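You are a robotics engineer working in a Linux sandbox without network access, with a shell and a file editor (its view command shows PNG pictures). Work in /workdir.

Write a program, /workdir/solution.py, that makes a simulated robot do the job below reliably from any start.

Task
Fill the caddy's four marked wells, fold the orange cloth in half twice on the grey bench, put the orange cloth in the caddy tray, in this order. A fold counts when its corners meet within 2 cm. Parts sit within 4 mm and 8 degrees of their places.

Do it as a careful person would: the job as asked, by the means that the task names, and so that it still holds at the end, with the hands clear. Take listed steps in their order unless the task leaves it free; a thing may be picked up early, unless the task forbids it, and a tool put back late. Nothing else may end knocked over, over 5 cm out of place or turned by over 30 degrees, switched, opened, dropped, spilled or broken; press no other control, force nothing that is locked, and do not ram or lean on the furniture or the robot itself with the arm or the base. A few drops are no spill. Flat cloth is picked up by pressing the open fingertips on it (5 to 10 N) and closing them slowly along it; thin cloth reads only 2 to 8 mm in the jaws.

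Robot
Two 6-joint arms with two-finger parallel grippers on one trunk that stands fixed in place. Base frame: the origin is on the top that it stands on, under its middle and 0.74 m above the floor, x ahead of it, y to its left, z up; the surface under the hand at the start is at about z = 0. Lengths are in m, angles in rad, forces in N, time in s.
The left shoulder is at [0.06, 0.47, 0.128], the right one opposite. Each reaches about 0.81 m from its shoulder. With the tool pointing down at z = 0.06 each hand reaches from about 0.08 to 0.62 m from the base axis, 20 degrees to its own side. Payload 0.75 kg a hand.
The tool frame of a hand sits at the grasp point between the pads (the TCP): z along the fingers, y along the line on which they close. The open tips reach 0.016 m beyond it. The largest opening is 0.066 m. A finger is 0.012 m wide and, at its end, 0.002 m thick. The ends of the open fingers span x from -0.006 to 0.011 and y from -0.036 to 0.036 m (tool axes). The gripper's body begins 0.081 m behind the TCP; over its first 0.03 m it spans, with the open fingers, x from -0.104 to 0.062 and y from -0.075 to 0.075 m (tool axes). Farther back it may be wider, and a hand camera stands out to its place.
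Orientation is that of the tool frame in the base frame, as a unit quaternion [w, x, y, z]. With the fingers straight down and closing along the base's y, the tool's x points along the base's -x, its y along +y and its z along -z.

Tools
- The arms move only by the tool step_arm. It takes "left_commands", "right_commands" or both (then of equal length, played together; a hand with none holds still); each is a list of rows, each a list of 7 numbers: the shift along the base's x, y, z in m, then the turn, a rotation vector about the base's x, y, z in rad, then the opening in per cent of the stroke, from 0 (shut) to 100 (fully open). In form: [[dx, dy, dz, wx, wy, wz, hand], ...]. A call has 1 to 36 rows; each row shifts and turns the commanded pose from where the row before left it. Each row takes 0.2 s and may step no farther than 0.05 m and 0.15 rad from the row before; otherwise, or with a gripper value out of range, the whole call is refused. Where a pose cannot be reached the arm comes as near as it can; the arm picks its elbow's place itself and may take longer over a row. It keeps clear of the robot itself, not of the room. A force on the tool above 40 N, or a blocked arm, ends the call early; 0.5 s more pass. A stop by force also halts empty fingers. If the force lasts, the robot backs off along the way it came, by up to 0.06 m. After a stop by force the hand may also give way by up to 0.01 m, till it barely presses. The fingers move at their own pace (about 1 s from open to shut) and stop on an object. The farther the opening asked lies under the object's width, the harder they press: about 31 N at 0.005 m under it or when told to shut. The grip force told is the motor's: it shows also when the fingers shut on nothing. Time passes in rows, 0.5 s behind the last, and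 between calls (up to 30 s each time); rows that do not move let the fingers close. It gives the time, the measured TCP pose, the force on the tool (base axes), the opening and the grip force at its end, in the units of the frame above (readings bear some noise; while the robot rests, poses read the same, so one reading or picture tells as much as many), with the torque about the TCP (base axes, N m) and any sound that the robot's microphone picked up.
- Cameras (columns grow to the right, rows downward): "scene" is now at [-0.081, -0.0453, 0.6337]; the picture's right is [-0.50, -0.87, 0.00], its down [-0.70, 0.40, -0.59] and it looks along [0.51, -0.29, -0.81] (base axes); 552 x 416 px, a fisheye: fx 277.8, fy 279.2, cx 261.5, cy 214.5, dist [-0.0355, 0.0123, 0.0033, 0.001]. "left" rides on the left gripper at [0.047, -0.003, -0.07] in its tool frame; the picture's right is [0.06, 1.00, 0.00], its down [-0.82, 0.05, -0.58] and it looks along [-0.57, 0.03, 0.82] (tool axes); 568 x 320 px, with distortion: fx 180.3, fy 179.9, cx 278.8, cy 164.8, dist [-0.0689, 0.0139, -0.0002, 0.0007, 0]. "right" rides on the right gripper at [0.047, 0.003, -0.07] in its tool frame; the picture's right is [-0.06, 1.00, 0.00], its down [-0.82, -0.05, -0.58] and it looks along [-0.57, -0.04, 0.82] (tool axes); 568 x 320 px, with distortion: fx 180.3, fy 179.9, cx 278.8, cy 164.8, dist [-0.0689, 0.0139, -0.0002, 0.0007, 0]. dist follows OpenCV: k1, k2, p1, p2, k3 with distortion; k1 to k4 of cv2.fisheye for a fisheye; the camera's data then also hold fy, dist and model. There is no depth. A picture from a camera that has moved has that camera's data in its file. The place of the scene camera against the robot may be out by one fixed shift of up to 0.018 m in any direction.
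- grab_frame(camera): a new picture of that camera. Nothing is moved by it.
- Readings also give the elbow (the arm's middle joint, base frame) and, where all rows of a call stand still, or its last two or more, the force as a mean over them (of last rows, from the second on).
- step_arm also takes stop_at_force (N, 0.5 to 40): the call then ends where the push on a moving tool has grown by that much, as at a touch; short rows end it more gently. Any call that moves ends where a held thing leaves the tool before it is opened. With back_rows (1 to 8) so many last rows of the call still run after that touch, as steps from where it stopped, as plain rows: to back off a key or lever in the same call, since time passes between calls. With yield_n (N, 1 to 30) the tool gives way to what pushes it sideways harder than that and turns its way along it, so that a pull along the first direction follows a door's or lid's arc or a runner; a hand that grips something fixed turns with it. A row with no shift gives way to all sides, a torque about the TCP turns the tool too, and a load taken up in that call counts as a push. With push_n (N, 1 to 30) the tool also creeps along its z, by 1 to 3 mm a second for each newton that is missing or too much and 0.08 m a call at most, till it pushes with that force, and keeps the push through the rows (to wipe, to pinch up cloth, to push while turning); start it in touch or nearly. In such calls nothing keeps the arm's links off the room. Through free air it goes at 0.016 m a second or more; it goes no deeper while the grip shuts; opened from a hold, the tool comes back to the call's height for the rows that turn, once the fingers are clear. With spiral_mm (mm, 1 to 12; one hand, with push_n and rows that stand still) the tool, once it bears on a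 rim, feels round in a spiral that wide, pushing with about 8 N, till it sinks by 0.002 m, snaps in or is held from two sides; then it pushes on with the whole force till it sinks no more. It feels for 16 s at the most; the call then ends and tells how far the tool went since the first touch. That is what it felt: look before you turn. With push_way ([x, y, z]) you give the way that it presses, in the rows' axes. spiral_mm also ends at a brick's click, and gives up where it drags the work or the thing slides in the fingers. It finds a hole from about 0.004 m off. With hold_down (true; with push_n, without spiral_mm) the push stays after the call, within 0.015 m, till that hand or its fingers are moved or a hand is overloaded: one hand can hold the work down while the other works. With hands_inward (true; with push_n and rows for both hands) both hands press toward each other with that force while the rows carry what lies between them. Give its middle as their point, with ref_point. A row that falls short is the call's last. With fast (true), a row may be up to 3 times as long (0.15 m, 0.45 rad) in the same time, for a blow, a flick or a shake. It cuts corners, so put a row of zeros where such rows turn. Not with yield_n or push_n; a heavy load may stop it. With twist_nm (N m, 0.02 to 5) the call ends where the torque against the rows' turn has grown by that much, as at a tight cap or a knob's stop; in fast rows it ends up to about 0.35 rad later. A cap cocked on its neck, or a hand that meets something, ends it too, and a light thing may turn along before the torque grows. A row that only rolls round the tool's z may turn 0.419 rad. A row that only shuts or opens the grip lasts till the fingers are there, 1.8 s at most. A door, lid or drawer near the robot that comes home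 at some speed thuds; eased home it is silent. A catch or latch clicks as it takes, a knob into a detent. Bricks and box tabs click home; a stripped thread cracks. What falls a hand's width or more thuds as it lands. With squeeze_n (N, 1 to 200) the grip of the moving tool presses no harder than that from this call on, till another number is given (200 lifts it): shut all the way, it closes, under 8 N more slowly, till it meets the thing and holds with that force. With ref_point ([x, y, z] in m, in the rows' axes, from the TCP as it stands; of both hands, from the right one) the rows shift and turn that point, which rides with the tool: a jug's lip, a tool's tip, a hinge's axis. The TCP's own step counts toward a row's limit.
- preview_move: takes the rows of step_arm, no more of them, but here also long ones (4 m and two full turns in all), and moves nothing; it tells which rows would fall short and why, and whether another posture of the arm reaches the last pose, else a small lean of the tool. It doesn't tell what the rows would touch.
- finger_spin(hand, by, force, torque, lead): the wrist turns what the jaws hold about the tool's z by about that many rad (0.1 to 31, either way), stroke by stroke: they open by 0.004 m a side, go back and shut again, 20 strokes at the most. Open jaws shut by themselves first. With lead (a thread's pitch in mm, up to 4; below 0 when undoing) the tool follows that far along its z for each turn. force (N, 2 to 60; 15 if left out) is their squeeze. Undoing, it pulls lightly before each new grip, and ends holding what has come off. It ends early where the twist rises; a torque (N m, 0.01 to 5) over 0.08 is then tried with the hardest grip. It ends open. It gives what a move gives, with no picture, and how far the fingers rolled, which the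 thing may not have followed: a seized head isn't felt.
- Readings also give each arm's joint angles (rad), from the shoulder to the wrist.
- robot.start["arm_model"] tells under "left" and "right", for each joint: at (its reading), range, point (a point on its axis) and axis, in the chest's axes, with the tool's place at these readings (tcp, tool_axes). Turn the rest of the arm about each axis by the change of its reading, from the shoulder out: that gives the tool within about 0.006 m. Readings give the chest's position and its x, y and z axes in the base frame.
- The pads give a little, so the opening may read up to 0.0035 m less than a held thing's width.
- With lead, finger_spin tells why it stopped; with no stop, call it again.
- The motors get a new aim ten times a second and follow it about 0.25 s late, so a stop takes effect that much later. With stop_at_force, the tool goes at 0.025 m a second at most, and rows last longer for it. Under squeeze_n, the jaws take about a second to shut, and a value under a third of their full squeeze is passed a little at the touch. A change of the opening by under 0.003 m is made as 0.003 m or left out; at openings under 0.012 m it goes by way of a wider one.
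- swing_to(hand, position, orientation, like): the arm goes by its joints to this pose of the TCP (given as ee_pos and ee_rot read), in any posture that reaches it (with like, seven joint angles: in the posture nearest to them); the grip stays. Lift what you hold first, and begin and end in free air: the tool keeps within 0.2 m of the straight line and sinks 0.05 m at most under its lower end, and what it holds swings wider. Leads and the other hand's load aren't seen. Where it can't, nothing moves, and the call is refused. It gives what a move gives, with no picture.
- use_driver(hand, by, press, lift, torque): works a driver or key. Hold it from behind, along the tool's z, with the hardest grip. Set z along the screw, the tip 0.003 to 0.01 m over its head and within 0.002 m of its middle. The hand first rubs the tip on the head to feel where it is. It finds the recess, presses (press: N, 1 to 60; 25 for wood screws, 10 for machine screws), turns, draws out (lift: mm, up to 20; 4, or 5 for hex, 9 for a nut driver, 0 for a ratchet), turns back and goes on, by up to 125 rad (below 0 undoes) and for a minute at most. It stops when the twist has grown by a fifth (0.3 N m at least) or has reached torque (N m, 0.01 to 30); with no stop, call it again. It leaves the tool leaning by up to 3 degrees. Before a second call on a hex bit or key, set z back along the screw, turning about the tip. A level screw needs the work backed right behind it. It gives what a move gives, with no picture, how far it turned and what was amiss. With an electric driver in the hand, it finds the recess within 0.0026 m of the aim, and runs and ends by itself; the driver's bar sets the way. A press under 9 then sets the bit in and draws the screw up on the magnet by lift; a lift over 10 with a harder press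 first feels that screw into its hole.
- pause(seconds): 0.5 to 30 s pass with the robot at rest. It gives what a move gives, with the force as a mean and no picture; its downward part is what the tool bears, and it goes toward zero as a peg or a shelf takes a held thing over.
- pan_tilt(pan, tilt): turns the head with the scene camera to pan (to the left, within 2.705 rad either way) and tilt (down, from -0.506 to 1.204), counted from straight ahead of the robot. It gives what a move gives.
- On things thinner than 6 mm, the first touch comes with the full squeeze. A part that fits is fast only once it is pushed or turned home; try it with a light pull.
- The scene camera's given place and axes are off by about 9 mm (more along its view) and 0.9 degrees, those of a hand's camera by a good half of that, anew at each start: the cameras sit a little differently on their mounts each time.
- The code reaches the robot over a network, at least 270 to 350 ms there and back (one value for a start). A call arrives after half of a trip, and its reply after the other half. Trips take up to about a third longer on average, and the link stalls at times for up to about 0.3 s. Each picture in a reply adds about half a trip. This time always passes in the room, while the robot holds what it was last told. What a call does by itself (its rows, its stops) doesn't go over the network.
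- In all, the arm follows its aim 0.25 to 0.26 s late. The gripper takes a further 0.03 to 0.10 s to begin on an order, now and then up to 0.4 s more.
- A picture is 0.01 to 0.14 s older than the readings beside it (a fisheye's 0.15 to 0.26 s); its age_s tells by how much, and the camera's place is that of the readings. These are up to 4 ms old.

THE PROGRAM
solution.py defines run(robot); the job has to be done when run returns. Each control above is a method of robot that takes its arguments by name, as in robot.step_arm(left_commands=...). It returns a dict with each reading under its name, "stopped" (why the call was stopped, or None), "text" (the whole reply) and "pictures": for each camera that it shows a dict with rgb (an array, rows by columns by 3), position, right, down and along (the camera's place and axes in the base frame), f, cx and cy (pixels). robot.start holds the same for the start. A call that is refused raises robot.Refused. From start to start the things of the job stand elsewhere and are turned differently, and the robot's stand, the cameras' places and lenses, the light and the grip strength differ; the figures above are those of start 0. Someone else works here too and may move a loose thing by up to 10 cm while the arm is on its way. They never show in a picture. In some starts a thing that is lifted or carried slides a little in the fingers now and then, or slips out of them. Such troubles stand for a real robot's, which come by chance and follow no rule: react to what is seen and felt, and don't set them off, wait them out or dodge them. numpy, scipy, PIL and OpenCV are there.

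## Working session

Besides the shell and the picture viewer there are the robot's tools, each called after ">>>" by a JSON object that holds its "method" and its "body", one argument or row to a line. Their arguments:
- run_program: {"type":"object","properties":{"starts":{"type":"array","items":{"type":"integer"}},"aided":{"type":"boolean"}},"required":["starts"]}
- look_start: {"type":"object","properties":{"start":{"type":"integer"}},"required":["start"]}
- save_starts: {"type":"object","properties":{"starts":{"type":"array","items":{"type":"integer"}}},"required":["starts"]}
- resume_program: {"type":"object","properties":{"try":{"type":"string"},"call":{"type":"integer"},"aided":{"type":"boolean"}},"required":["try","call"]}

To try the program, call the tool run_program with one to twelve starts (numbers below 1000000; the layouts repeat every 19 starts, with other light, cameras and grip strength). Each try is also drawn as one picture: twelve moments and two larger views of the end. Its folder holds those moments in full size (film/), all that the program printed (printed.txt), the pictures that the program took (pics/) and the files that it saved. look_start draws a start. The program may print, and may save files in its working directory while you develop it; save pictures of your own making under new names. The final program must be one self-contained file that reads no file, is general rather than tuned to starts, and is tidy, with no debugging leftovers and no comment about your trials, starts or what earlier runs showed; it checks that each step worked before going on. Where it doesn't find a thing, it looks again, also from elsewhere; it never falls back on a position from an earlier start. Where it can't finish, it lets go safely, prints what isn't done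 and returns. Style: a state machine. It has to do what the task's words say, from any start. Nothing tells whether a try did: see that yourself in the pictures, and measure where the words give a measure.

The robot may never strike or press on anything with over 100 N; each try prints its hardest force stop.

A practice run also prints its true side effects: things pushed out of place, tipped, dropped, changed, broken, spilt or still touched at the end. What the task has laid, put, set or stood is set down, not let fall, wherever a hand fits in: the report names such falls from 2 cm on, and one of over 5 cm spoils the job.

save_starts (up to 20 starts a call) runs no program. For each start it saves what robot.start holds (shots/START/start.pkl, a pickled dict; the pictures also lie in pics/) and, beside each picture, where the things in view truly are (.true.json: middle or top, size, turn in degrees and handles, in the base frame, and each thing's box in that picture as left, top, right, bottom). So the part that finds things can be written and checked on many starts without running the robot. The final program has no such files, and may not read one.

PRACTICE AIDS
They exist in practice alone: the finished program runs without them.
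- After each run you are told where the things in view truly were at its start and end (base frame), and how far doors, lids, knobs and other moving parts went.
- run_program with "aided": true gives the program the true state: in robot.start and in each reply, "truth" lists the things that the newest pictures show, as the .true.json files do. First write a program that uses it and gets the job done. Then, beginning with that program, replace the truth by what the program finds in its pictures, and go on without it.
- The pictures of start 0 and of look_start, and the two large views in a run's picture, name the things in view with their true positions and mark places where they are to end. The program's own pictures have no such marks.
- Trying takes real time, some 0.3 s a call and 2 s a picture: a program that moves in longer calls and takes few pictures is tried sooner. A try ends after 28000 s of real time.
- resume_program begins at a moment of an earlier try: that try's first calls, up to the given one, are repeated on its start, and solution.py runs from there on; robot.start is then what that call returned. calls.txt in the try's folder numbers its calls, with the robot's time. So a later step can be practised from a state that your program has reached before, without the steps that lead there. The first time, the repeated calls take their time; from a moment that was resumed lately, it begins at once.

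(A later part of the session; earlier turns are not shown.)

```bash
cd /workdir; wc -l dev/*.py; cat dev/p9_fold.py
```

```text
    28 dev/e1.py
    33 dev/e2.py
   116 dev/lib0.py
   232 dev/p1_base.py
   349 dev/p2_vision.py
   221 dev/p3_arms.py
    68 dev/p4_parts.py
   190 dev/p5_cloth.py
    46 dev/p7_dbg.py
   439 dev/p8_job.py
   584 dev/p9_fold.py
    30 dev/x_air.py
    53 dev/x_c.py
    42 dev/x_cr.py
    67 dev/x_d.py
    15 dev/x_drop.py
    65 dev/x_edge.py
    54 dev/x_fast.py
    87 dev/x_flip.py
   223 dev/x_fold.py
    36 dev/x_iron.py
    26 dev/x_lay.py
    38 dev/x_lev.py
    61 dev/x_mid.py
    48 dev/x_mid2.py
    48 dev/x_one.py
    42 dev/x_one2.py
    46 dev/x_one3.py
    31 dev/x_p2.py
    63 dev/x_pinch.py
    56 dev/x_rel.py
     9 dev/x_res.py
   112 dev/x_scoop.py
    47 dev/x_two.py
  3605 total
# ---------------------------------------------------------------- the cloth's part of the job

AHEAD, LEFT = way(0.0), way(np.pi / 2)
NEAR, MIDDLE, FAR = 0.15, 0.365, 0.62       # along the lane in which the cloth is worked
# Ways of the fingertips that hold the cloth, as distance from the lane's middle and height: to hang it up, to lay
# its lower half down, to come back over that half, and to lay all of it down.
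HANG = ((-0.175, 0.31), (-0.175, 0.29))
TRAIL = ((-0.175, 0.27), (-0.115, 0.24), (-0.025, 0.215), (0.075, 0.125), (0.115, 0.11))
RETURN = ((0.075, 0.125), (0.03, 0.095), (0.005, 0.05))
SPREAD = ((0.175, 0.31), (0.175, 0.27), (0.055, 0.22), (-0.085, 0.07), (-0.122, 0.04), (-0.13, 0.015))
STOW = ((-0.12, 0.042), (-0.03, 0.04), (0.05, 0.025), (0.05, 0.014))     # the same from the tray's middle
CLOSING = np.linspace(JAWS, 0.0, 9)[1:]     # the openings of a pinch, row by row
CLOTH_TRIES = 24
LAYER = 0.001                               # the cloth's thickness under a fingertip

# The way of the fingertips that fold the strip, as distance from the pinch, height and pitch.
FLIP = ((0.03, 0.055), (0.0, 0.095), (0.07, 0.11, 0.1), (0.125, 0.09, 0.3), (0.17, 0.055, 0.35), (0.175, 0.04, 0.35))
GATHER = 0.004                              # how far a pinch draws a corner in
SHORT, LOW = 0.028, 0.015                   # the fingertips let go that far short of the lower corners, and that low
HIGH = 0.04                                 # they take aim at a height where they do not drag the lower half along
SPINE_BITE = 0.04                           # the width of the folded cloth that is gathered to carry it
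UNROLL = 0.037                              # the strip's end is let go that far short of its other end
LEAD = 0.007                                # the strip's top layer lies that far ahead, as its fold will take less cloth

Hold = namedtuple("Hold", "origin along span")      # both hands hold an edge; the cloth lay farther along the track
Lead = namedtuple("Lead", "edge goal facing depth")     # to bring the edge of a folded cloth to a goal, facing a way


class Job(Wells):

    def __init__(self, robot):
        super().__init__(robot)
        self.tilts = {hand: [] for hand in HANDS}
        self.drift = np.zeros(3)        # where the hands find the cloth against where the scene camera has it
        self.lane = None
        self.outline = self.plans = self.lead = self.hold = self.insets = self.targets = None
        self.way_back = None            # the state that lays the held cloth down again after a setback
        self.creases = []               # for each fold made, the way that its crease faces
        self.drags = []                 # from where to where corners have been dragged since the cloth was lifted

    # ------------------------------------------------------------ seeing the cloth

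    def see_cloth(self):
        """Takes the cloth's outline from the scene camera, and finds the strip of bench that has most room for it."""
        view = self.overview()
        self.map_clutter(view, but_cloth=True)
        view.free = ~np.any([part.cover(view, pose, 0.01) for part, pose in self.parts.items()], 0)
        view.origin = view.origin + self.drift
        self.outline = Outline(view, np.array([0.36, 0.12, 0.0]), 0.36, 0.002)
        show(self.outline, self.outline.corners(), name="s")  #D
        self.clutter[:, :2] += self.drift[:2]
        self.correct_caddy()
        obstacles = self.obstacles()
        beside = obstacles[(obstacles[:, 0] > 0.15) & (obstacles[:, 0] < 0.54)]
        ys = np.arange(0.0, 0.17, 0.005)
        room = (np.abs(beside[:, 1] - ys[:, None]) - beside[:, 2]).min(1)
        self.lane = ys[np.argmax(np.minimum(room, 0.2) - 0.01 * ys)]
        log("lane", self.lane, room.max(), self.drift)  #D

    def see_corner(self, hand, corner, reach, merge=0.0):
        """The corner as a hand's camera shows it, within reach of where it was expected. Tips that near are merged."""
        outline = Outline(self.arms.look(hand), corner.tip, 0.11, 0.001)
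        found = outline.corners(0.035) if corner.score > VAGUE else [
            corner._replace(tip=point) for point in outline.points[outline.seen]]
        found = [c for c in found if np.linalg.norm(c.tip - corner.tip) < reach and c.inward @ corner.inward > 0.7]
        show(outline, found[:3], [corner.tip], "h")  #D
        if not found:
            raise Setback("the cloth's corner is not where it was")
        best = max(found, key=lambda c: c.score - np.linalg.norm(c.tip - corner.tip) / reach)
        return best._replace(tip=np.mean([c.tip for c in found if np.linalg.norm(c.tip - best.tip) <= merge], 0))

    def sight(self, plans):
        """Looks at each hand's corner from two heights. How the corner seems to shift tells how the hand truly leans."""
        arms, sighted = self.arms, {}
        self.reach_for({hand: (pinch_at(plan)[0] + 0.1 * plan.axes[:, 2] / plan.axes[2, 2], plan.axes)
                        for hand, plan in plans.items()}, STROKE)
        far = {hand: plan._replace(corner=self.see_corner(hand, plan.corner, 0.05)) for hand, plan in plans.items()}
        heights = {hand: arms.pose[hand][0][2] for hand in plans}
        arms.move({hand: [(pinch_at(plan)[0] + 0.025 * UP, plan.axes)] for hand, plan in far.items()}, 0.025, 1.0)
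        for hand, (cost, before, axes) in far.items():
            corner = self.see_corner(hand, before, 0.02)
            slope = (before.tip - corner.tip) / (heights[hand] - arms.pose[hand][0][2])
            across = axes[:, 1] @ turn(outward(hand, corner.tip) * UP)
            if min(before.score, corner.score) > 0.4 and np.linalg.norm(slope) < 0.15:
                self.tilts[hand].append((across, slope @ axes[:, 1]))
            tilt = self.tilt(hand, corner.tip, axes)
            log("corner", hand, round(before.score, 2), round(corner.score, 2), corner.tip, "off", (1000 * (corner.tip - plans[hand].corner.tip)).round(), "vis %.1f used %.1f" % (np.degrees(slope @ axes[:, 1]), np.degrees(tilt @ axes[:, 1])), "true", near_truth(corner.tip))  #D
            corner = corner._replace(tip=corner.tip - 0.025 * tilt)
            sighted[hand] = Pinch(cost, corner, turn(np.cross(tilt, UP)) @ axes)
        self.drift += 0.5 * np.mean([sighted[hand].corner.tip - plans[hand].corner.tip for hand in plans], 0)
        return sighted

    def tilt(self, hand, point, axes):
        """How a hand truly leans along the line of its jaws, from its sightings; later ones count more."""
        rows = np.array([np.r_[across[:2], slope] for across, slope in self.tilts[hand]]).reshape(-1, 3)
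        rows = np.vstack([rows * 0.7 ** np.arange(len(rows))[::-1, None], 0.15 * np.eye(2, 3)])
        across = axes[:, 1] @ turn(outward(hand, point) * UP)
        return np.linalg.lstsq(rows[:, :2], rows[:, 2], rcond=None)[0] @ across[:2] * axes[:, 1]

    def see_targets(self, guesses, reach):
        """Finds the corners of the lower half, for the held ones to meet; tells how many of them were in sight."""
        seen = {}
        for hand, guess in guesses.items():
            with suppress(Setback):
                seen[hand] = self.see_corner(hand, guess._replace(score=1.0), reach, 0.026)
        off = sum(seen[hand].tip - guesses[hand].tip for hand in seen)
        self.targets = {hand: seen.get(hand, guess._replace(tip=guess.tip + off)) for hand, guess in guesses.items()}
        log("LOWER", len(seen), [(round(c.score, 2), c.tip, near_truth(c.tip)) for c in self.targets.values()])  #D
        return len(seen)

    # ------------------------------------------------------------ handling the cloth

    def reach_for(self, goals, opening):
        """Takes each hand, its jaws that far open, to a pose over whatever stands between."""
        paths = {}
        for hand, goal in goals.items():
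            self.arms.opening[hand] = opening
            poses = route(hand, self.arms.pose[hand], goal, hand_points(STROKE), self.obstacles())
            paths[hand] = poses + poses[-1:] * (4 - len(poses))
        self.arms.move(paths, 0.045)

    def slide(self, paths, force):
        """Presses the fingertips on the cloth at each path's first pose and draws it along through the others."""
        arms = self.arms
        arms.move({hand: [(poses[0][0] + 0.009 * UP, poses[0][1])] for hand, poses in paths.items()}, 0.02, 1.0)
        arms.touch(paths, force)
        arms.move({hand: [(level(point, arms.aim[hand][0][2]), axes) for point, axes in poses[1:]]
                   for hand, poses in paths.items()}, 0.015, 0.0, push_n=force, push_way=[0, 0, -1])
        arms.aim.update({hand: arms.pose[hand] for hand in paths})
        arms.shift({hand: 0.08 * UP for hand in paths}, 0.03)

    def iron(self, middle, out):
        """Flattens the kinks that the pinches have left: one fingertip pins the cloth, the other strokes out over its edge."""
        arms, poses = self.arms, abreast(middle - 0.022 * out, out, self.hold.span + 0.016, -0.07)
        arms.opening.update({hand: 0.004 for hand in HANDS})
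        arms.move({hand: [(tcp + height * UP, axes) for height in (0.05, 0.05, 0.05, 0.01)]
                   for hand, (tcp, axes) in poses.items()}, 0.02, 1.0)
        arms.touch(HANDS, 5)
        T("pressed")  #D
        ramp = np.linspace(0.004, STROKE, 11)
        arms.press({hand: ramp[1:] for hand in HANDS}, 5, shifts={hand: (ramp[1] - ramp[0]) / 2 * out for hand in HANDS})
        arms.shift({hand: 0.06 * UP for hand in HANDS}, 0.03)
        T("ironed")  #D

    def pinch(self, poses, sweeps, layers):
        """Gathers an edge of so many layers. The inner fingertip pins it, and the outer one sweeps in along the bench."""
        arms = self.arms
        goals = {hand: tcp + 0.007 * UP for hand, (tcp, _) in poses.items()}
        arms.opening.update({hand: JAWS for hand in poses})
        arms.move({hand: [(goals[hand], axes)] for hand, (_, axes) in poses.items()}, 0.01, 1.0)
        arms.settle(goals, np.zeros(3), np.array([0.003, 0.003, 0.006]))
        arms.touch(poses, 7)
        arms.level_jaws(poses, 7)
        for hand in poses: log("touch", hand, (1000 * (arms.pose[hand][0] - poses[hand][0]) @ poses[hand][1]).round(1))  #D
        dips = np.diff(LAYER * layers / np.maximum(np.r_[JAWS, CLOSING - 0.008], 0.014))
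        for _ in range(4):
            rest = CLOSING < max(0.004, min(map(arms.gap, poses)) - 0.003)
            try:
                arms.press({hand: CLOSING[rest] for hand in poses}, 7,
                           shifts={hand: JAWS / 2 / len(CLOSING) * sweep for hand, sweep in sweeps.items()},
                           turns={hand: np.outer(dips[rest], np.cross(sweep, UP)) for hand, sweep in sweeps.items()})
                break
            except Setback:
                pass
        arms.grip({hand: 0.0 for hand in poses}, 2)
        for hand in poses: log("closed", hand, (1000 * (arms.pose[hand][0] - poses[hand][0]) @ poses[hand][1]).round(1), arms.gap(hand))  #D

    def pinch_edge(self, layers):
        """Pinches both ends of the planned edge and peels it off the bench; gives the pinches and their spots."""
        arms, plans = self.arms, self.sight(self.plans)
        T("before")  #D
        self.pinch({hand: pinch_at(plan) for hand, plan in plans.items()},
                   {hand: sweep_of(plan) for hand, plan in plans.items()}, layers)
        spots = {hand: level(arms.point(hand, TIP)) for hand in HANDS}
        self.insets = {hand: (spots[hand] - plan.corner.tip) @ facing(plan.axes) - GATHER for hand, plan in plans.items()}
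        arms.shift({hand: 0.035 * UP + 0.02 * sweep_of(plan) for hand, plan in plans.items()}, 0.015)
        T("peeled"); log("PINCH", round(1000 * np.linalg.norm(spots["left"] - spots["right"])), self.insets, [round(p.corner.score, 2) for p in plans.values()])  #D
        try:
            self.check_hold(HANDS)
        except Setback:
            arms.shift({hand: -0.016 * UP - 0.03 * sweep_of(plan) for hand, plan in plans.items()}, 0.01)
            self.let_go({hand: -sweep_of(plan) for hand, plan in plans.items()})
            raise
        return plans, spots["left"], spots["right"]

    def check_hold(self, hands):
        for hand in hands: log("HOLD", hand, self.arms.gap(hand), self.arms.squeeze(hand), near_truth(self.arms.point(hand, TIP)))  #D
        if not all(self.arms.gap(hand) > 0.0006 and self.arms.squeeze(hand) > 2.5 for hand in hands):
            raise Setback("the cloth is not in the fingers")

    def check_bare(self, corner):
        """Looks whether a layer has stayed behind where the strip's open corner lay."""
        view, along = self.arms.look("left"), self.hold.along
        snap(view, "w")  #D
        spots = view.project([corner.tip + a * along + b * np.cross(along, UP)
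                              for a, b in product(np.linspace(0.0, 0.035, 8), np.linspace(0.0, 0.05, 9))])
        log("BARE", view.holds(view.mask("orange") & view.free, spots).mean(), view.holds(view.free, spots).mean())  #D
        if view.holds(view.mask("orange") & view.free, spots).mean() > 0.1:
            raise Setback("a layer of the cloth has stayed behind")

    def carry_edge(self, stations, step, **options):
        """Takes the edge that both hands hold along its track, through stations of distance, height and any pitch."""
        origin, along, span = self.hold
        poses = [abreast(origin + distance * along + height * UP, along, span, *pitch) for distance, height, *pitch in stations]
        self.arms.move({hand: [pose[hand] for pose in poses] for hand in HANDS}, step, **options)

    def lower_edge(self, stations):
        """Takes the held edge through these stations and exactly to the last."""
        self.carry_edge(stations, 0.01, trust=1.0)
        goals = {hand: tcp + axes @ TIP for hand, (tcp, axes) in self.arms.aim.items()}
        self.arms.settle(goals, TIP, np.array([0.002, 0.002, 0.003]))
        T("down"); log("  tips", [self.arms.point(h, TIP) for h in HANDS], [self.arms.gap(h) for h in HANDS])  #D

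    def let_go(self, outs):
        """Opens each pinch toward the cloth's edge, which unrolls from the fingers, and lifts the hands."""
        self.way_back = None
        self.arms.work_jaws({hand: np.linspace(0.01, JAWS, 6) for hand in outs},
< truncated lines 254-347 >
... hold.origin) @ hold.along, -0.14, 0.1), 0.18)], 0.025)

    def spread_cloth(self):
        """Lays all of the hanging cloth down again."""
        origin, along, _ = self.hold
        self.carry_edge([((self.arms.point("left", TIP) - origin) @ along, 0.2), SPREAD[0]], 0.035, rest=6)
        self.carry_edge(SPREAD[1:-2], 0.02)
        self.lower_edge(SPREAD[-2:])
        self.let_go({hand: -along for hand in HANDS})
        self.iron(origin + SPREAD[-1][0] * along, -along)
        return self.survey_cloth

    # ------------------------------------------------------------ folding

    def lay_half(self):
        """Lays the hanging cloth's lower half face down, and looks whether its corners have come to lie flat."""
        arms, along, guesses = self.arms, self.hold.along, {}
        self.tries["lay"] += 1
        self.carry_edge(HANG, 0.035, rest=6)
        self.check_hold(HANDS)
        T("hang")  #D
        self.carry_edge(TRAIL + RETURN, 0.02)
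        T("short")  #D
        self.check_hold(HANDS)
        for hand in HANDS:
            tip, inside = level(arms.point(hand, TIP)), facing(arms.pose[hand][1])
            guesses[hand] = Corner(1.0, tip - 0.07 * along - self.insets[hand] * inside, unit(inside + along))
        return self.close_fold if self.see_targets(guesses, 0.06) == 2 and self.lies_flat() else self.lay_again

    def lies_flat(self):
        """Whether the lower corners are the ends of a whole side. Each new lift makes the cloth's edges rougher."""
        left, right = self.targets.values()
        return (abs(np.linalg.norm(left.tip - right.tip) - SIDE) < 0.025
                and min(left.score, right.score) > 0.4 / self.tries["lift"] ** 1.5)

    def lay_again(self):
        self.carry_edge(RETURN[::-1], 0.03)
        return self.lay_half if self.tries["lay"] < 2 else self.spread_cloth

    def aim_fold(self, lead=0.0):
        """The hold that lays the held corners on those of the lower half, or so much to the left of their track."""
        left, right = (corner.tip for corner in self.targets.values())
        across = unit(left - right)
        along = np.cross(across, UP) * np.sign(self.hold.along[0])
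        middle = (left + right + (self.insets["right"] - self.insets["left"]) * across) / 2
        return Hold(middle + lead * np.cross(UP, along), along, self.hold.span)

    def close_fold(self):
        """Lowers the held corners onto the others, looking at these once more from close by, and lets go."""
        track, self.hold = self.hold, self.aim_fold(LEAD)
        self.lower_edge([(SHORT + 0.004, HIGH)])
        if self.see_targets(self.targets, 0.025) < 2:
            self.hold = track
            return self.lay_again
        origin, along, _ = self.hold = self.aim_fold(LEAD)
        self.lower_edge([(SHORT, HIGH), (SHORT, LOW)])
        self.let_go({hand: -along for hand in HANDS})
        self.creases.append(along)
        T("FOLD1")  #D
        self.iron(origin + SHORT * along, -along)
        T("FOLD1p")  #D
        return self.survey_cloth

    def lift_strip(self):
        """Takes the strip up by both corners of its far end, with both layers."""
        end = self.lead.edge
        along, poses = -end.out, abreast(end.middle, -end.out, END_SPAN)
        self.plans = {hand: Pinch(0.0, corner, poses[hand][1]) for hand, corner in zip(HANDS, (end.left, end.right))}
        plans, left, right = self.pinch_edge(2)
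        self.hold, self.way_back = Hold((left + right) / 2, along, np.linalg.norm(left - right)), self.lay_strip
        self.carry_edge([(0.035, 0.045)], 0.02)
        T("up")  #D
        self.check_hold(HANDS)
        self.check_bare(plans["left"].corner)
        return self.fold_strip

    def lay_strip(self):
        """Takes the strip's end back down."""
        self.carry_edge(((0.0, 0.045), (-0.015, LOW)), 0.02)
        self.let_go({hand: -self.hold.along for hand in HANDS})
        return self.survey_cloth

    def fold_strip(self):
        """Lowers the held end just short of the other end, and strokes it forward out of the fingers."""
        arms, (origin, along, span), guesses = self.arms, self.hold, {}
        self.hold = Hold(origin + (NEAR - origin[0]) * along, along, span)
        self.carry_edge(FLIP, 0.02)
        T("over")  #D
        for hand in HANDS:
            tip, inside = level(arms.point(hand, TIP)), facing(arms.pose[hand][1])
            guesses[hand] = Corner(1.0, tip + 0.04 * along - self.insets[hand] * inside, unit(inside - along))
        if not self.see_targets(guesses, 0.05):
            raise Setback("the strip's other end is not in sight")
        for _ in range(3):
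            aimed = self.hold = self.aim_fold()
            self.lower_edge([(-UNROLL - 0.004, HIGH, PITCH)])
            self.check_hold(HANDS)
            self.see_targets(self.targets, 0.035)
            origin, along, _ = self.hold = self.aim_fold()
            if np.linalg.norm(origin - aimed.origin) < 0.008:
                break
        self.lower_edge([(-UNROLL, HIGH, PITCH), (-UNROLL, 0.022, PITCH)])
        self.way_back = None
        lower = np.cos(PITCH) * along - np.sin(PITCH) * UP
        arms.work_jaws({hand: [0.01, 0.02, 0.03] for hand in HANDS}, {hand: np.tile(0.002 * lower, (3, 1)) for hand in HANDS})
        T("opened"); log("  tips", [arms.point(hand, TIP) for hand in HANDS])  #D
        arms.shift({hand: 0.05 * UP + 0.02 * along for hand in HANDS}, 0.02)
        T("wiped")  #D
        self.creases.append(-along)
        self.iron(origin - UNROLL * along, along)
        T("FOLD2"); snap(arms.look("left"), "w")  #D
        if V.get("stop"): return None  #D
        return self.survey_cloth

    # ------------------------------------------------------------ moving the folded cloth

    def course(self):
        """The places of the folded cloth's middle and the ways that its leading edge faces, from here to the goal."""
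        edge, goal, facing_there, depth = self.lead
        angle, shares = np.clip(wrap(bearing(facing_there) - bearing(edge.out)), -1.9, 1.9), np.linspace(0, 1, 7)
        begin, end = edge.middle - depth / 2 * edge.out, goal - depth / 2 * facing_there
        log("TURN", round(np.degrees(angle)), begin, end)  #D
        self.creases = [turn(angle * UP) @ crease for crease in self.creases]
        return begin + np.outer(shares ** 1.5, end - begin), np.array([turn(s * angle * UP) @ edge.out for s in shares])

    def press_path(self, hand, spots, outs):
        """The cost and poses of the best way for a hand to press on these spots, its jaws along these directions."""
        obstacles, options = self.obstacles(), []
        for flip, lean in product((np.pi / 2, -np.pi / 2), (0.0, 0.3, -0.3, 0.55, -0.55)):
            poses, costs = [], []
            for spot, out in zip(spots, outs):
                axes = tool_axes(bearing(out) + flip, lean)
                axes = turn(np.cross(self.tilt(hand, spot, axes), UP)) @ axes
                leant = within_reach(hand, spot - axes @ TIP, axes, 0.575)[1]
                poses.append((spot - leant @ TIP, leant))
                costs.append(min(room_cost(hand, *poses[-1], obstacles), 20) + 10 * np.linalg.norm(turn_between(axes, leant)))
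            wraps = np.abs(np.diff([spin_of(hand, pose) for pose in poses])).max() > 3
            options.append((max(costs) + np.mean(costs) + 2 * lean ** 2 + 50 * wraps, poses))
        return min(options, key=first)

    def shove(self, paths, opening, force):
        self.reach_for({hand: (poses[0][0] + 0.06 * UP, poses[0][1]) for hand, poses in paths.items()}, opening)
        self.slide(paths, force)

    def turn_strip(self):
        """Presses on the strip near both ends, and slides and turns it as a whole, keeping it taut."""
        (spots, outs), options = self.course(), []
        arms = np.linspace(0.092, 0.096, len(outs))[:, None] * outs
        for side in (1, -1):
            (left, right) = self.press_path("left", spots + side * arms, outs), self.press_path("right", spots - side * arms, outs)
            crossed = (side * outs[:, 1]).min() < -0.45 or not all(map(apart, left[1], right[1]))
            options.append((left[0] + right[0] + 50 * crossed, {"left": left[1], "right": right[1]}))
        log("  costs", [round(o[0], 1) for o in options])  #D
        self.shove(min(options, key=first)[1], 0.004, 6)
        return self.survey_cloth

    def turn_square(self):
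        """Presses the open fingers on the middle of the folded cloth, and slides and turns it as a whole."""
        spots, outs = self.course()
        cost, poses, hand = min(((*self.press_path(hand, spots, outs), hand) for hand in HANDS), key=first)
        log("  cost", hand, round(cost, 1))  #D
        self.shove({hand: poses}, STROKE, 8)
        return self.survey_cloth

    def spine_pose(self, point, out):
        """The right hand's pose with the fingertips at a point and the jaws about along a direction, clear of the parts."""
        obstacles, options = self.obstacles(), []
        for skew, lean in product((0.0, 0.2, 0.4), (0.0, 0.15, 0.3, 0.45, 0.6)):
            axes = tool_axes(bearing(out) + np.pi / 2 + skew, lean)
            axes = within_reach("right", point - axes @ TIP, axes, 0.57)[1]
            cost = min(room_cost("right", point - axes @ TIP, axes, obstacles[obstacles[:, 3] > 0.03]), 20)
            options.append((cost + 2 * lean ** 2 + 10 * skew ** 2 + 100 * axes[2, 1] ** 2, axes))
        cost, axes = min(options, key=first)
        log("  spine", round(cost, 1), round(np.degrees(lean_of(axes))), round(np.degrees(axes[2, 1])))  #D
        return point - axes @ TIP, axes

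    def take_square(self):
        """Pinches the folded cloth by the middle of its spine."""
        arms, hand, edge = self.arms, "right", self.lead.edge
        tcp, axes = self.spine_pose(edge.middle, edge.out)
        self.reach_for({hand: (tcp + 0.08 * axes[:, 2] / axes[2, 2], axes)}, STROKE)
        outline = Outline(arms.look(hand), edge.middle, 0.16, 0.001)
        show(outline, outline.corners(), [edge.middle], "h")  #D
        offsets = outline.points[outline.seen] - edge.middle
        spine = offsets[(np.abs(np.cross(edge.out, offsets)[:, 2]) < 0.03) & (np.abs(offsets @ edge.out) < 0.05)]
        if len(spine) < 10:
            raise Setback("the folded cloth is not where it was")
        spot = edge.middle + (np.median(spine @ edge.out) + JAWS / 2 - SPINE_BITE) * edge.out
        axes = turn(np.cross(self.tilt(hand, spot, axes), UP)) @ axes
        T("before")  #D
        self.pinch({hand: (spot - axes @ TIP, axes)}, {hand: -edge.out}, 4)
        arms.shift({hand: 0.03 * UP}, 0.015)
        T("pinched"); snap(arms.look(hand), "w")  #D
        self.check_hold([hand])
        return self.stow_cloth

    def stow_cloth(self):
        """Draws the cloth over the tray's wall and sets it down beyond the middle, so that its tail comes in too."""
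        arms, hand, pull = self.arms, "right", self.lead.facing
        tray = level(self.caddy.at(Caddy.TRAY))
        log("CARRY", tray, pull)  #D
        for distance, height in STOW:
            arms.move({hand: [self.spine_pose(tray + distance * pull + height * UP, pull)]}, 0.012, 1.0)
            T("carry")  #D
        arms.work_jaws({hand: [0.01, 0.018, 0.026]}, {hand: np.tile(0.004 * pull, (3, 1))})
        arms.shift({hand: 0.12 * UP}, 0.03)
        T("STOWED")  #D
        return self.check_tray

    def check_tray(self):
        """From above, a cloth that lies in the tray has the caddy all round it. Any other is slid farther in."""
        arms, hand, tray = self.arms, "right", level(self.caddy.at(Caddy.TRAY))
        self.tries["tray"] += 1
        self.reach_for({hand: (tray + 0.17 * UP - 0.07 * AHEAD, tool_axes(0.0))}, STROKE)
        view = arms.look(hand)
        view.free &= ~np.any([part.cover(view, pose, 0.012) for part, pose in self.parts.items()], 0)
        outline = Outline(view, tray, 0.2, 0.001)
        snap(view, "w")  #D
        plan = outline.plan
        teal = plan.lay(view, view.mask("teal")) * plan.fill(self.caddy.outline(margin=0.04)) > 0.5
        rim = np.float32(hull(plan.points[teal] if teal.sum() > 2000 else self.caddy.outline()))
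        outside = outline.points[[cv2.pointPolygonTest(rim, point[:2], True) < -0.002 for point in outline.points]]
        log("TRAY", len(outside), outline.seen.mean().round(2), round(outline.area / SIDE ** 2, 2), outline.middle - tray, truth("caddy tray"), truth() and truth()["centre"]); T("END")  #D
        self.stowed = len(outside) < 4 and np.linalg.norm(outline.middle - tray) < 0.05
        if np.linalg.norm(outline.middle - tray) > 0.1:
            self.tries["tray"] = 0
            return self.survey_cloth
        if self.stowed or self.tries["tray"] > 3:
            return self.survey
        inward = unit(outline.middle - outside.mean(0)) if len(outside) else unit(tray - outline.middle)
        spots = [outline.middle + distance * inward + 0.006 * UP for distance in (0.01, 0.03)]
        self.shove({hand: [self.spine_pose(spot, self.lead.facing) for spot in spots]}, 0.02, 4)
        return self.check_tray

    # ------------------------------------------------------------ setbacks

    def free_cloth(self):
        """Lays down whatever of the cloth is still held, and lets go."""
        arms, way_back, self.way_back = self.arms, self.way_back, None
        if way_back:
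            return way_back
        shut = [hand for hand in HANDS if arms.opening[hand] == 0]
        if shut:
            arms.move({hand: [(level(arms.pose[hand][0], 0.04), arms.pose[hand][1])] for hand in shut}, 0.02)
            arms.grip({hand: 0.03 for hand in shut}, 3)
        arms.shift({hand: 0.06 * UP for hand in HANDS}, 0.03)
        return self.check_tray if self.tries["tray"] else self.survey_cloth

    def report(self):
        """Prints what is left undone."""
        undone = [f"the {part.name} is not in its well" for part in PARTS if part not in self.seated]
        undone += ["the cloth is not folded twice"] * (len(self.creases) < 2)
        undone += ["the cloth is not in the tray"] * (not self.stowed)
        print("Not done: " + "; ".join(undone) if undone else "Done.")

    def run(self, state=None):
        state = state or self.survey
        began = time.time()  #D
        while state and self.tries["setback"] < SETBACKS + 5:
            if time.time() - began > V.get("cap", 2300) and state == self.survey_cloth: break  #D
            log("== STATE", state.__name__, self.arms.reply["t"], self.move and self.move.part.name)  #D
            try:
                state = state()
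            except (Setback, self.arms.robot.Refused) as setback:
                log("SETBACK", setback)  #D
                self.tries["setback"] += 1
                state = self.free_cloth if self.tries["cloth"] and self.held is None else self.recover
        T("LAST")  #D
        self.report()


def run(robot):
    robot = Spy(robot)  #D
    Job(robot).run()
```

```bash
cd /workdir; sed -n 225,325p dev/p9_fold.py
```

```text
        self.tries["cloth"] += 1
        self.see_cloth()
        log("AREA", round(self.outline.area / SIDE ** 2, 2), len(self.creases), [(round(s.flaw), round(1000 * s.span)) for s in self.outline.sides()], [(round(float(e.flaw), 1), round(np.degrees(bearing(e.out)))) for e in self.outline.hems(9)[:2]]); T("survey")  #D
        while self.creases and not self.outline.is_folded(len(self.creases)):
            log("UNDONE")  #D
            self.creases.pop()
        if self.tries["cloth"] > CLOTH_TRIES or self.tries["setback"] >= SETBACKS:
            return None
        return (self.judge_open, self.judge_strip, self.judge_square)[len(self.creases)]

    def judge_open(self):
        """A cloth that shows a whole side is taken up by it. Any other is dragged, or lifted by a part of a side."""
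        dragged = len(self.drags) >= (1 if self.tries["lift"] else 3)
        for edge in self.outline.hems() + (self.outline.stretches()[:3] if dragged else []):
            self.plans = pinch_pair(edge, self.obstacles())
            if self.plans:
                log("PAIR", round(edge.flaw, 1), round(1000 * edge.span), round(np.degrees(bearing(edge.out))), [(round(p.cost, 1), round(np.degrees(bearing(facing(p.axes)))), round(np.degrees(lean_of(p.axes)))) for p in self.plans.values()])  #D
                return self.lift_cloth
        return self.drag_cloth

    def judge_strip(self):
        """The strip is folded away from the robot, with the first crease on the right."""
        end = max(self.outline.sides(), key=lambda side: side.out @ np.cross(self.creases[0], UP))
        along, obstacles = -end.out, self.obstacles()
        goals = np.array([[0.21, self.lane + y, 0.0] for y in np.arange(-0.04, 0.06, 0.01)])
        costs = np.minimum([flip_cost(goal, AHEAD, obstacles) for goal in goals], 15)
        self.lead = Lead(end, goals[gaussian_filter1d(costs, 1.5, mode="nearest").argmin()], -AHEAD, SIDE)
        log("ENDCOST", flip_cost(end.middle, along, obstacles), end.middle, along, self.lead.goal, costs.min())  #D
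        ready = along[0] > 0.95 and flip_cost(end.middle, along, obstacles) < costs.min() + 5
        return self.lift_strip if ready else self.turn_strip

    def judge_square(self):
        """The folded cloth is brought up beside the tray, with its spine, the first crease, ahead."""
        edge = max(self.outline.sides(), key=lambda side: side.out @ self.creases[0])
        pull = way(self.caddy.yaw) * -np.sign(self.caddy.axes[1, 0])
        self.lead = Lead(edge, level(self.caddy.at(Caddy.TRAY)) - 0.17 * pull, pull, SIDE / 2)
        ready = edge.out @ pull > 0.95 and np.linalg.norm(edge.middle - self.lead.goal) < 0.04
        return self.take_square if ready else self.turn_square

    # ------------------------------------------------------------ opening the cloth

    def drag_cloth(self):
        """Drags a corner along the bench to an end of the lane, which draws the cloth open."""
        arms, hand, middle, options = self.arms, "left", self.outline.middle, []
        ends = [corner.tip for hem in self.outline.hems() for corner in (hem.left, hem.right)]
        for corner, far in product(self.outline.corners(), (False, True)):
            goal = np.array([FAR, self.lane, 0.0] if far else [NEAR, min(self.lane, 0.06), 0.0])
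            gain = np.linalg.norm(goal - middle) - np.linalg.norm(corner.tip - middle)
            out = unit(corner.tip - middle) @ unit(goal - middle)
            useful = not self.drags if far else any(np.allclose(corner.tip, end) for end in ends)
            repeats = sum(np.linalg.norm(np.r_[corner.tip, goal] - drag) < 0.05 for drag in self.drags)
            cost = 2 * (1 - out) ** 2 - 5 * corner.score - 50 * min(gain, 0.15) - 4 * useful + 4 * repeats
            cost += 20 * (np.linalg.norm(goal - corner.tip) < (0.18 if far else 0.05))
            options.append((cost, corner, goal))
        _, corner, goal = min(options, key=first)
        self.drags.append(np.r_[corner.tip, goal])
        log("DRAG", round(corner.score, 2), corner.tip, goal)  #D
        plan = Pinch(0.0, corner, tool_axes(outward(hand, corner.tip)))
        try:
            plan = self.sight({hand: plan})[hand]
        except Setback:
            pass
        spot = plan.corner.tip + 0.018 * plan.corner.inward - plan.axes @ TIP
        arms.opening[hand] = 0.004
        arms.move({hand: [(spot + 0.05 * UP, plan.axes)]}, 0.02, 1.0, rest=4)
        self.slide({hand: [(spot, plan.axes), (goal, plan.axes)]}, 5)
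        return self.survey_cloth

    def lift_cloth(self):
        """Takes the open cloth up by an edge and draws that taut. Only a whole side of a flat cloth will do for the fold."""
        self.tries["lift"] += 1
        self.drags = []
        plans, left, right = self.pinch_edge(1)
        span, most = np.linalg.norm(left - right), SIDE - sum(self.insets.values()) - 0.003
        score = min(plan.corner.score for plan in plans.values())
        ripples = 0.0 if score <= VAGUE or span < most - 0.06 else 0.03 if score > 0.3 else 0.012
        sense = np.sign(np.cross(sweep_of(plans["left"]), left - right)[2])
        self.raise_edge(Hold(level([MIDDLE, self.lane]), sense * AHEAD, min(span + ripples, most)),
                        (left + right) / 2 + 0.06 * sweep_of(plans["left"]))
        whole = ripples and span + ripples > most - 0.004 * self.tries["lift"]
        flat = self.outline.area > (0.95 - 0.04 * self.tries["lift"]) * SIDE ** 2
        return self.lay_half if whole and flat else self.spread_cloth

    def raise_edge(self, hold, place):
        """Brings the held edge over the lane, near a place."""
        self.hold, self.way_back, self.tries["lay"] = hold, self.spread_cloth, 0
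        self.carry_edge([(np.clip((place - hold.origin) @ hold.along, -0.14, 0.1), 0.18)], 0.025)

    def spread_cloth(self):
        """Lays all of the hanging cloth down again."""
        origin, along, _ = self.hold
        self.carry_edge([((self.arms.point("left", TIP) - origin) @ along, 0.2), SPREAD[0]], 0.035, rest=6)
        self.carry_edge(SPREAD[1:-2], 0.02)
        self.lower_edge(SPREAD[-2:])
        self.let_go({hand: -along for hand in HANDS})
        self.iron(origin + SPREAD[-1][0] * along, -along)
        return self.survey_cloth

    # ------------------------------------------------------------ folding

    def lay_half(self):
```

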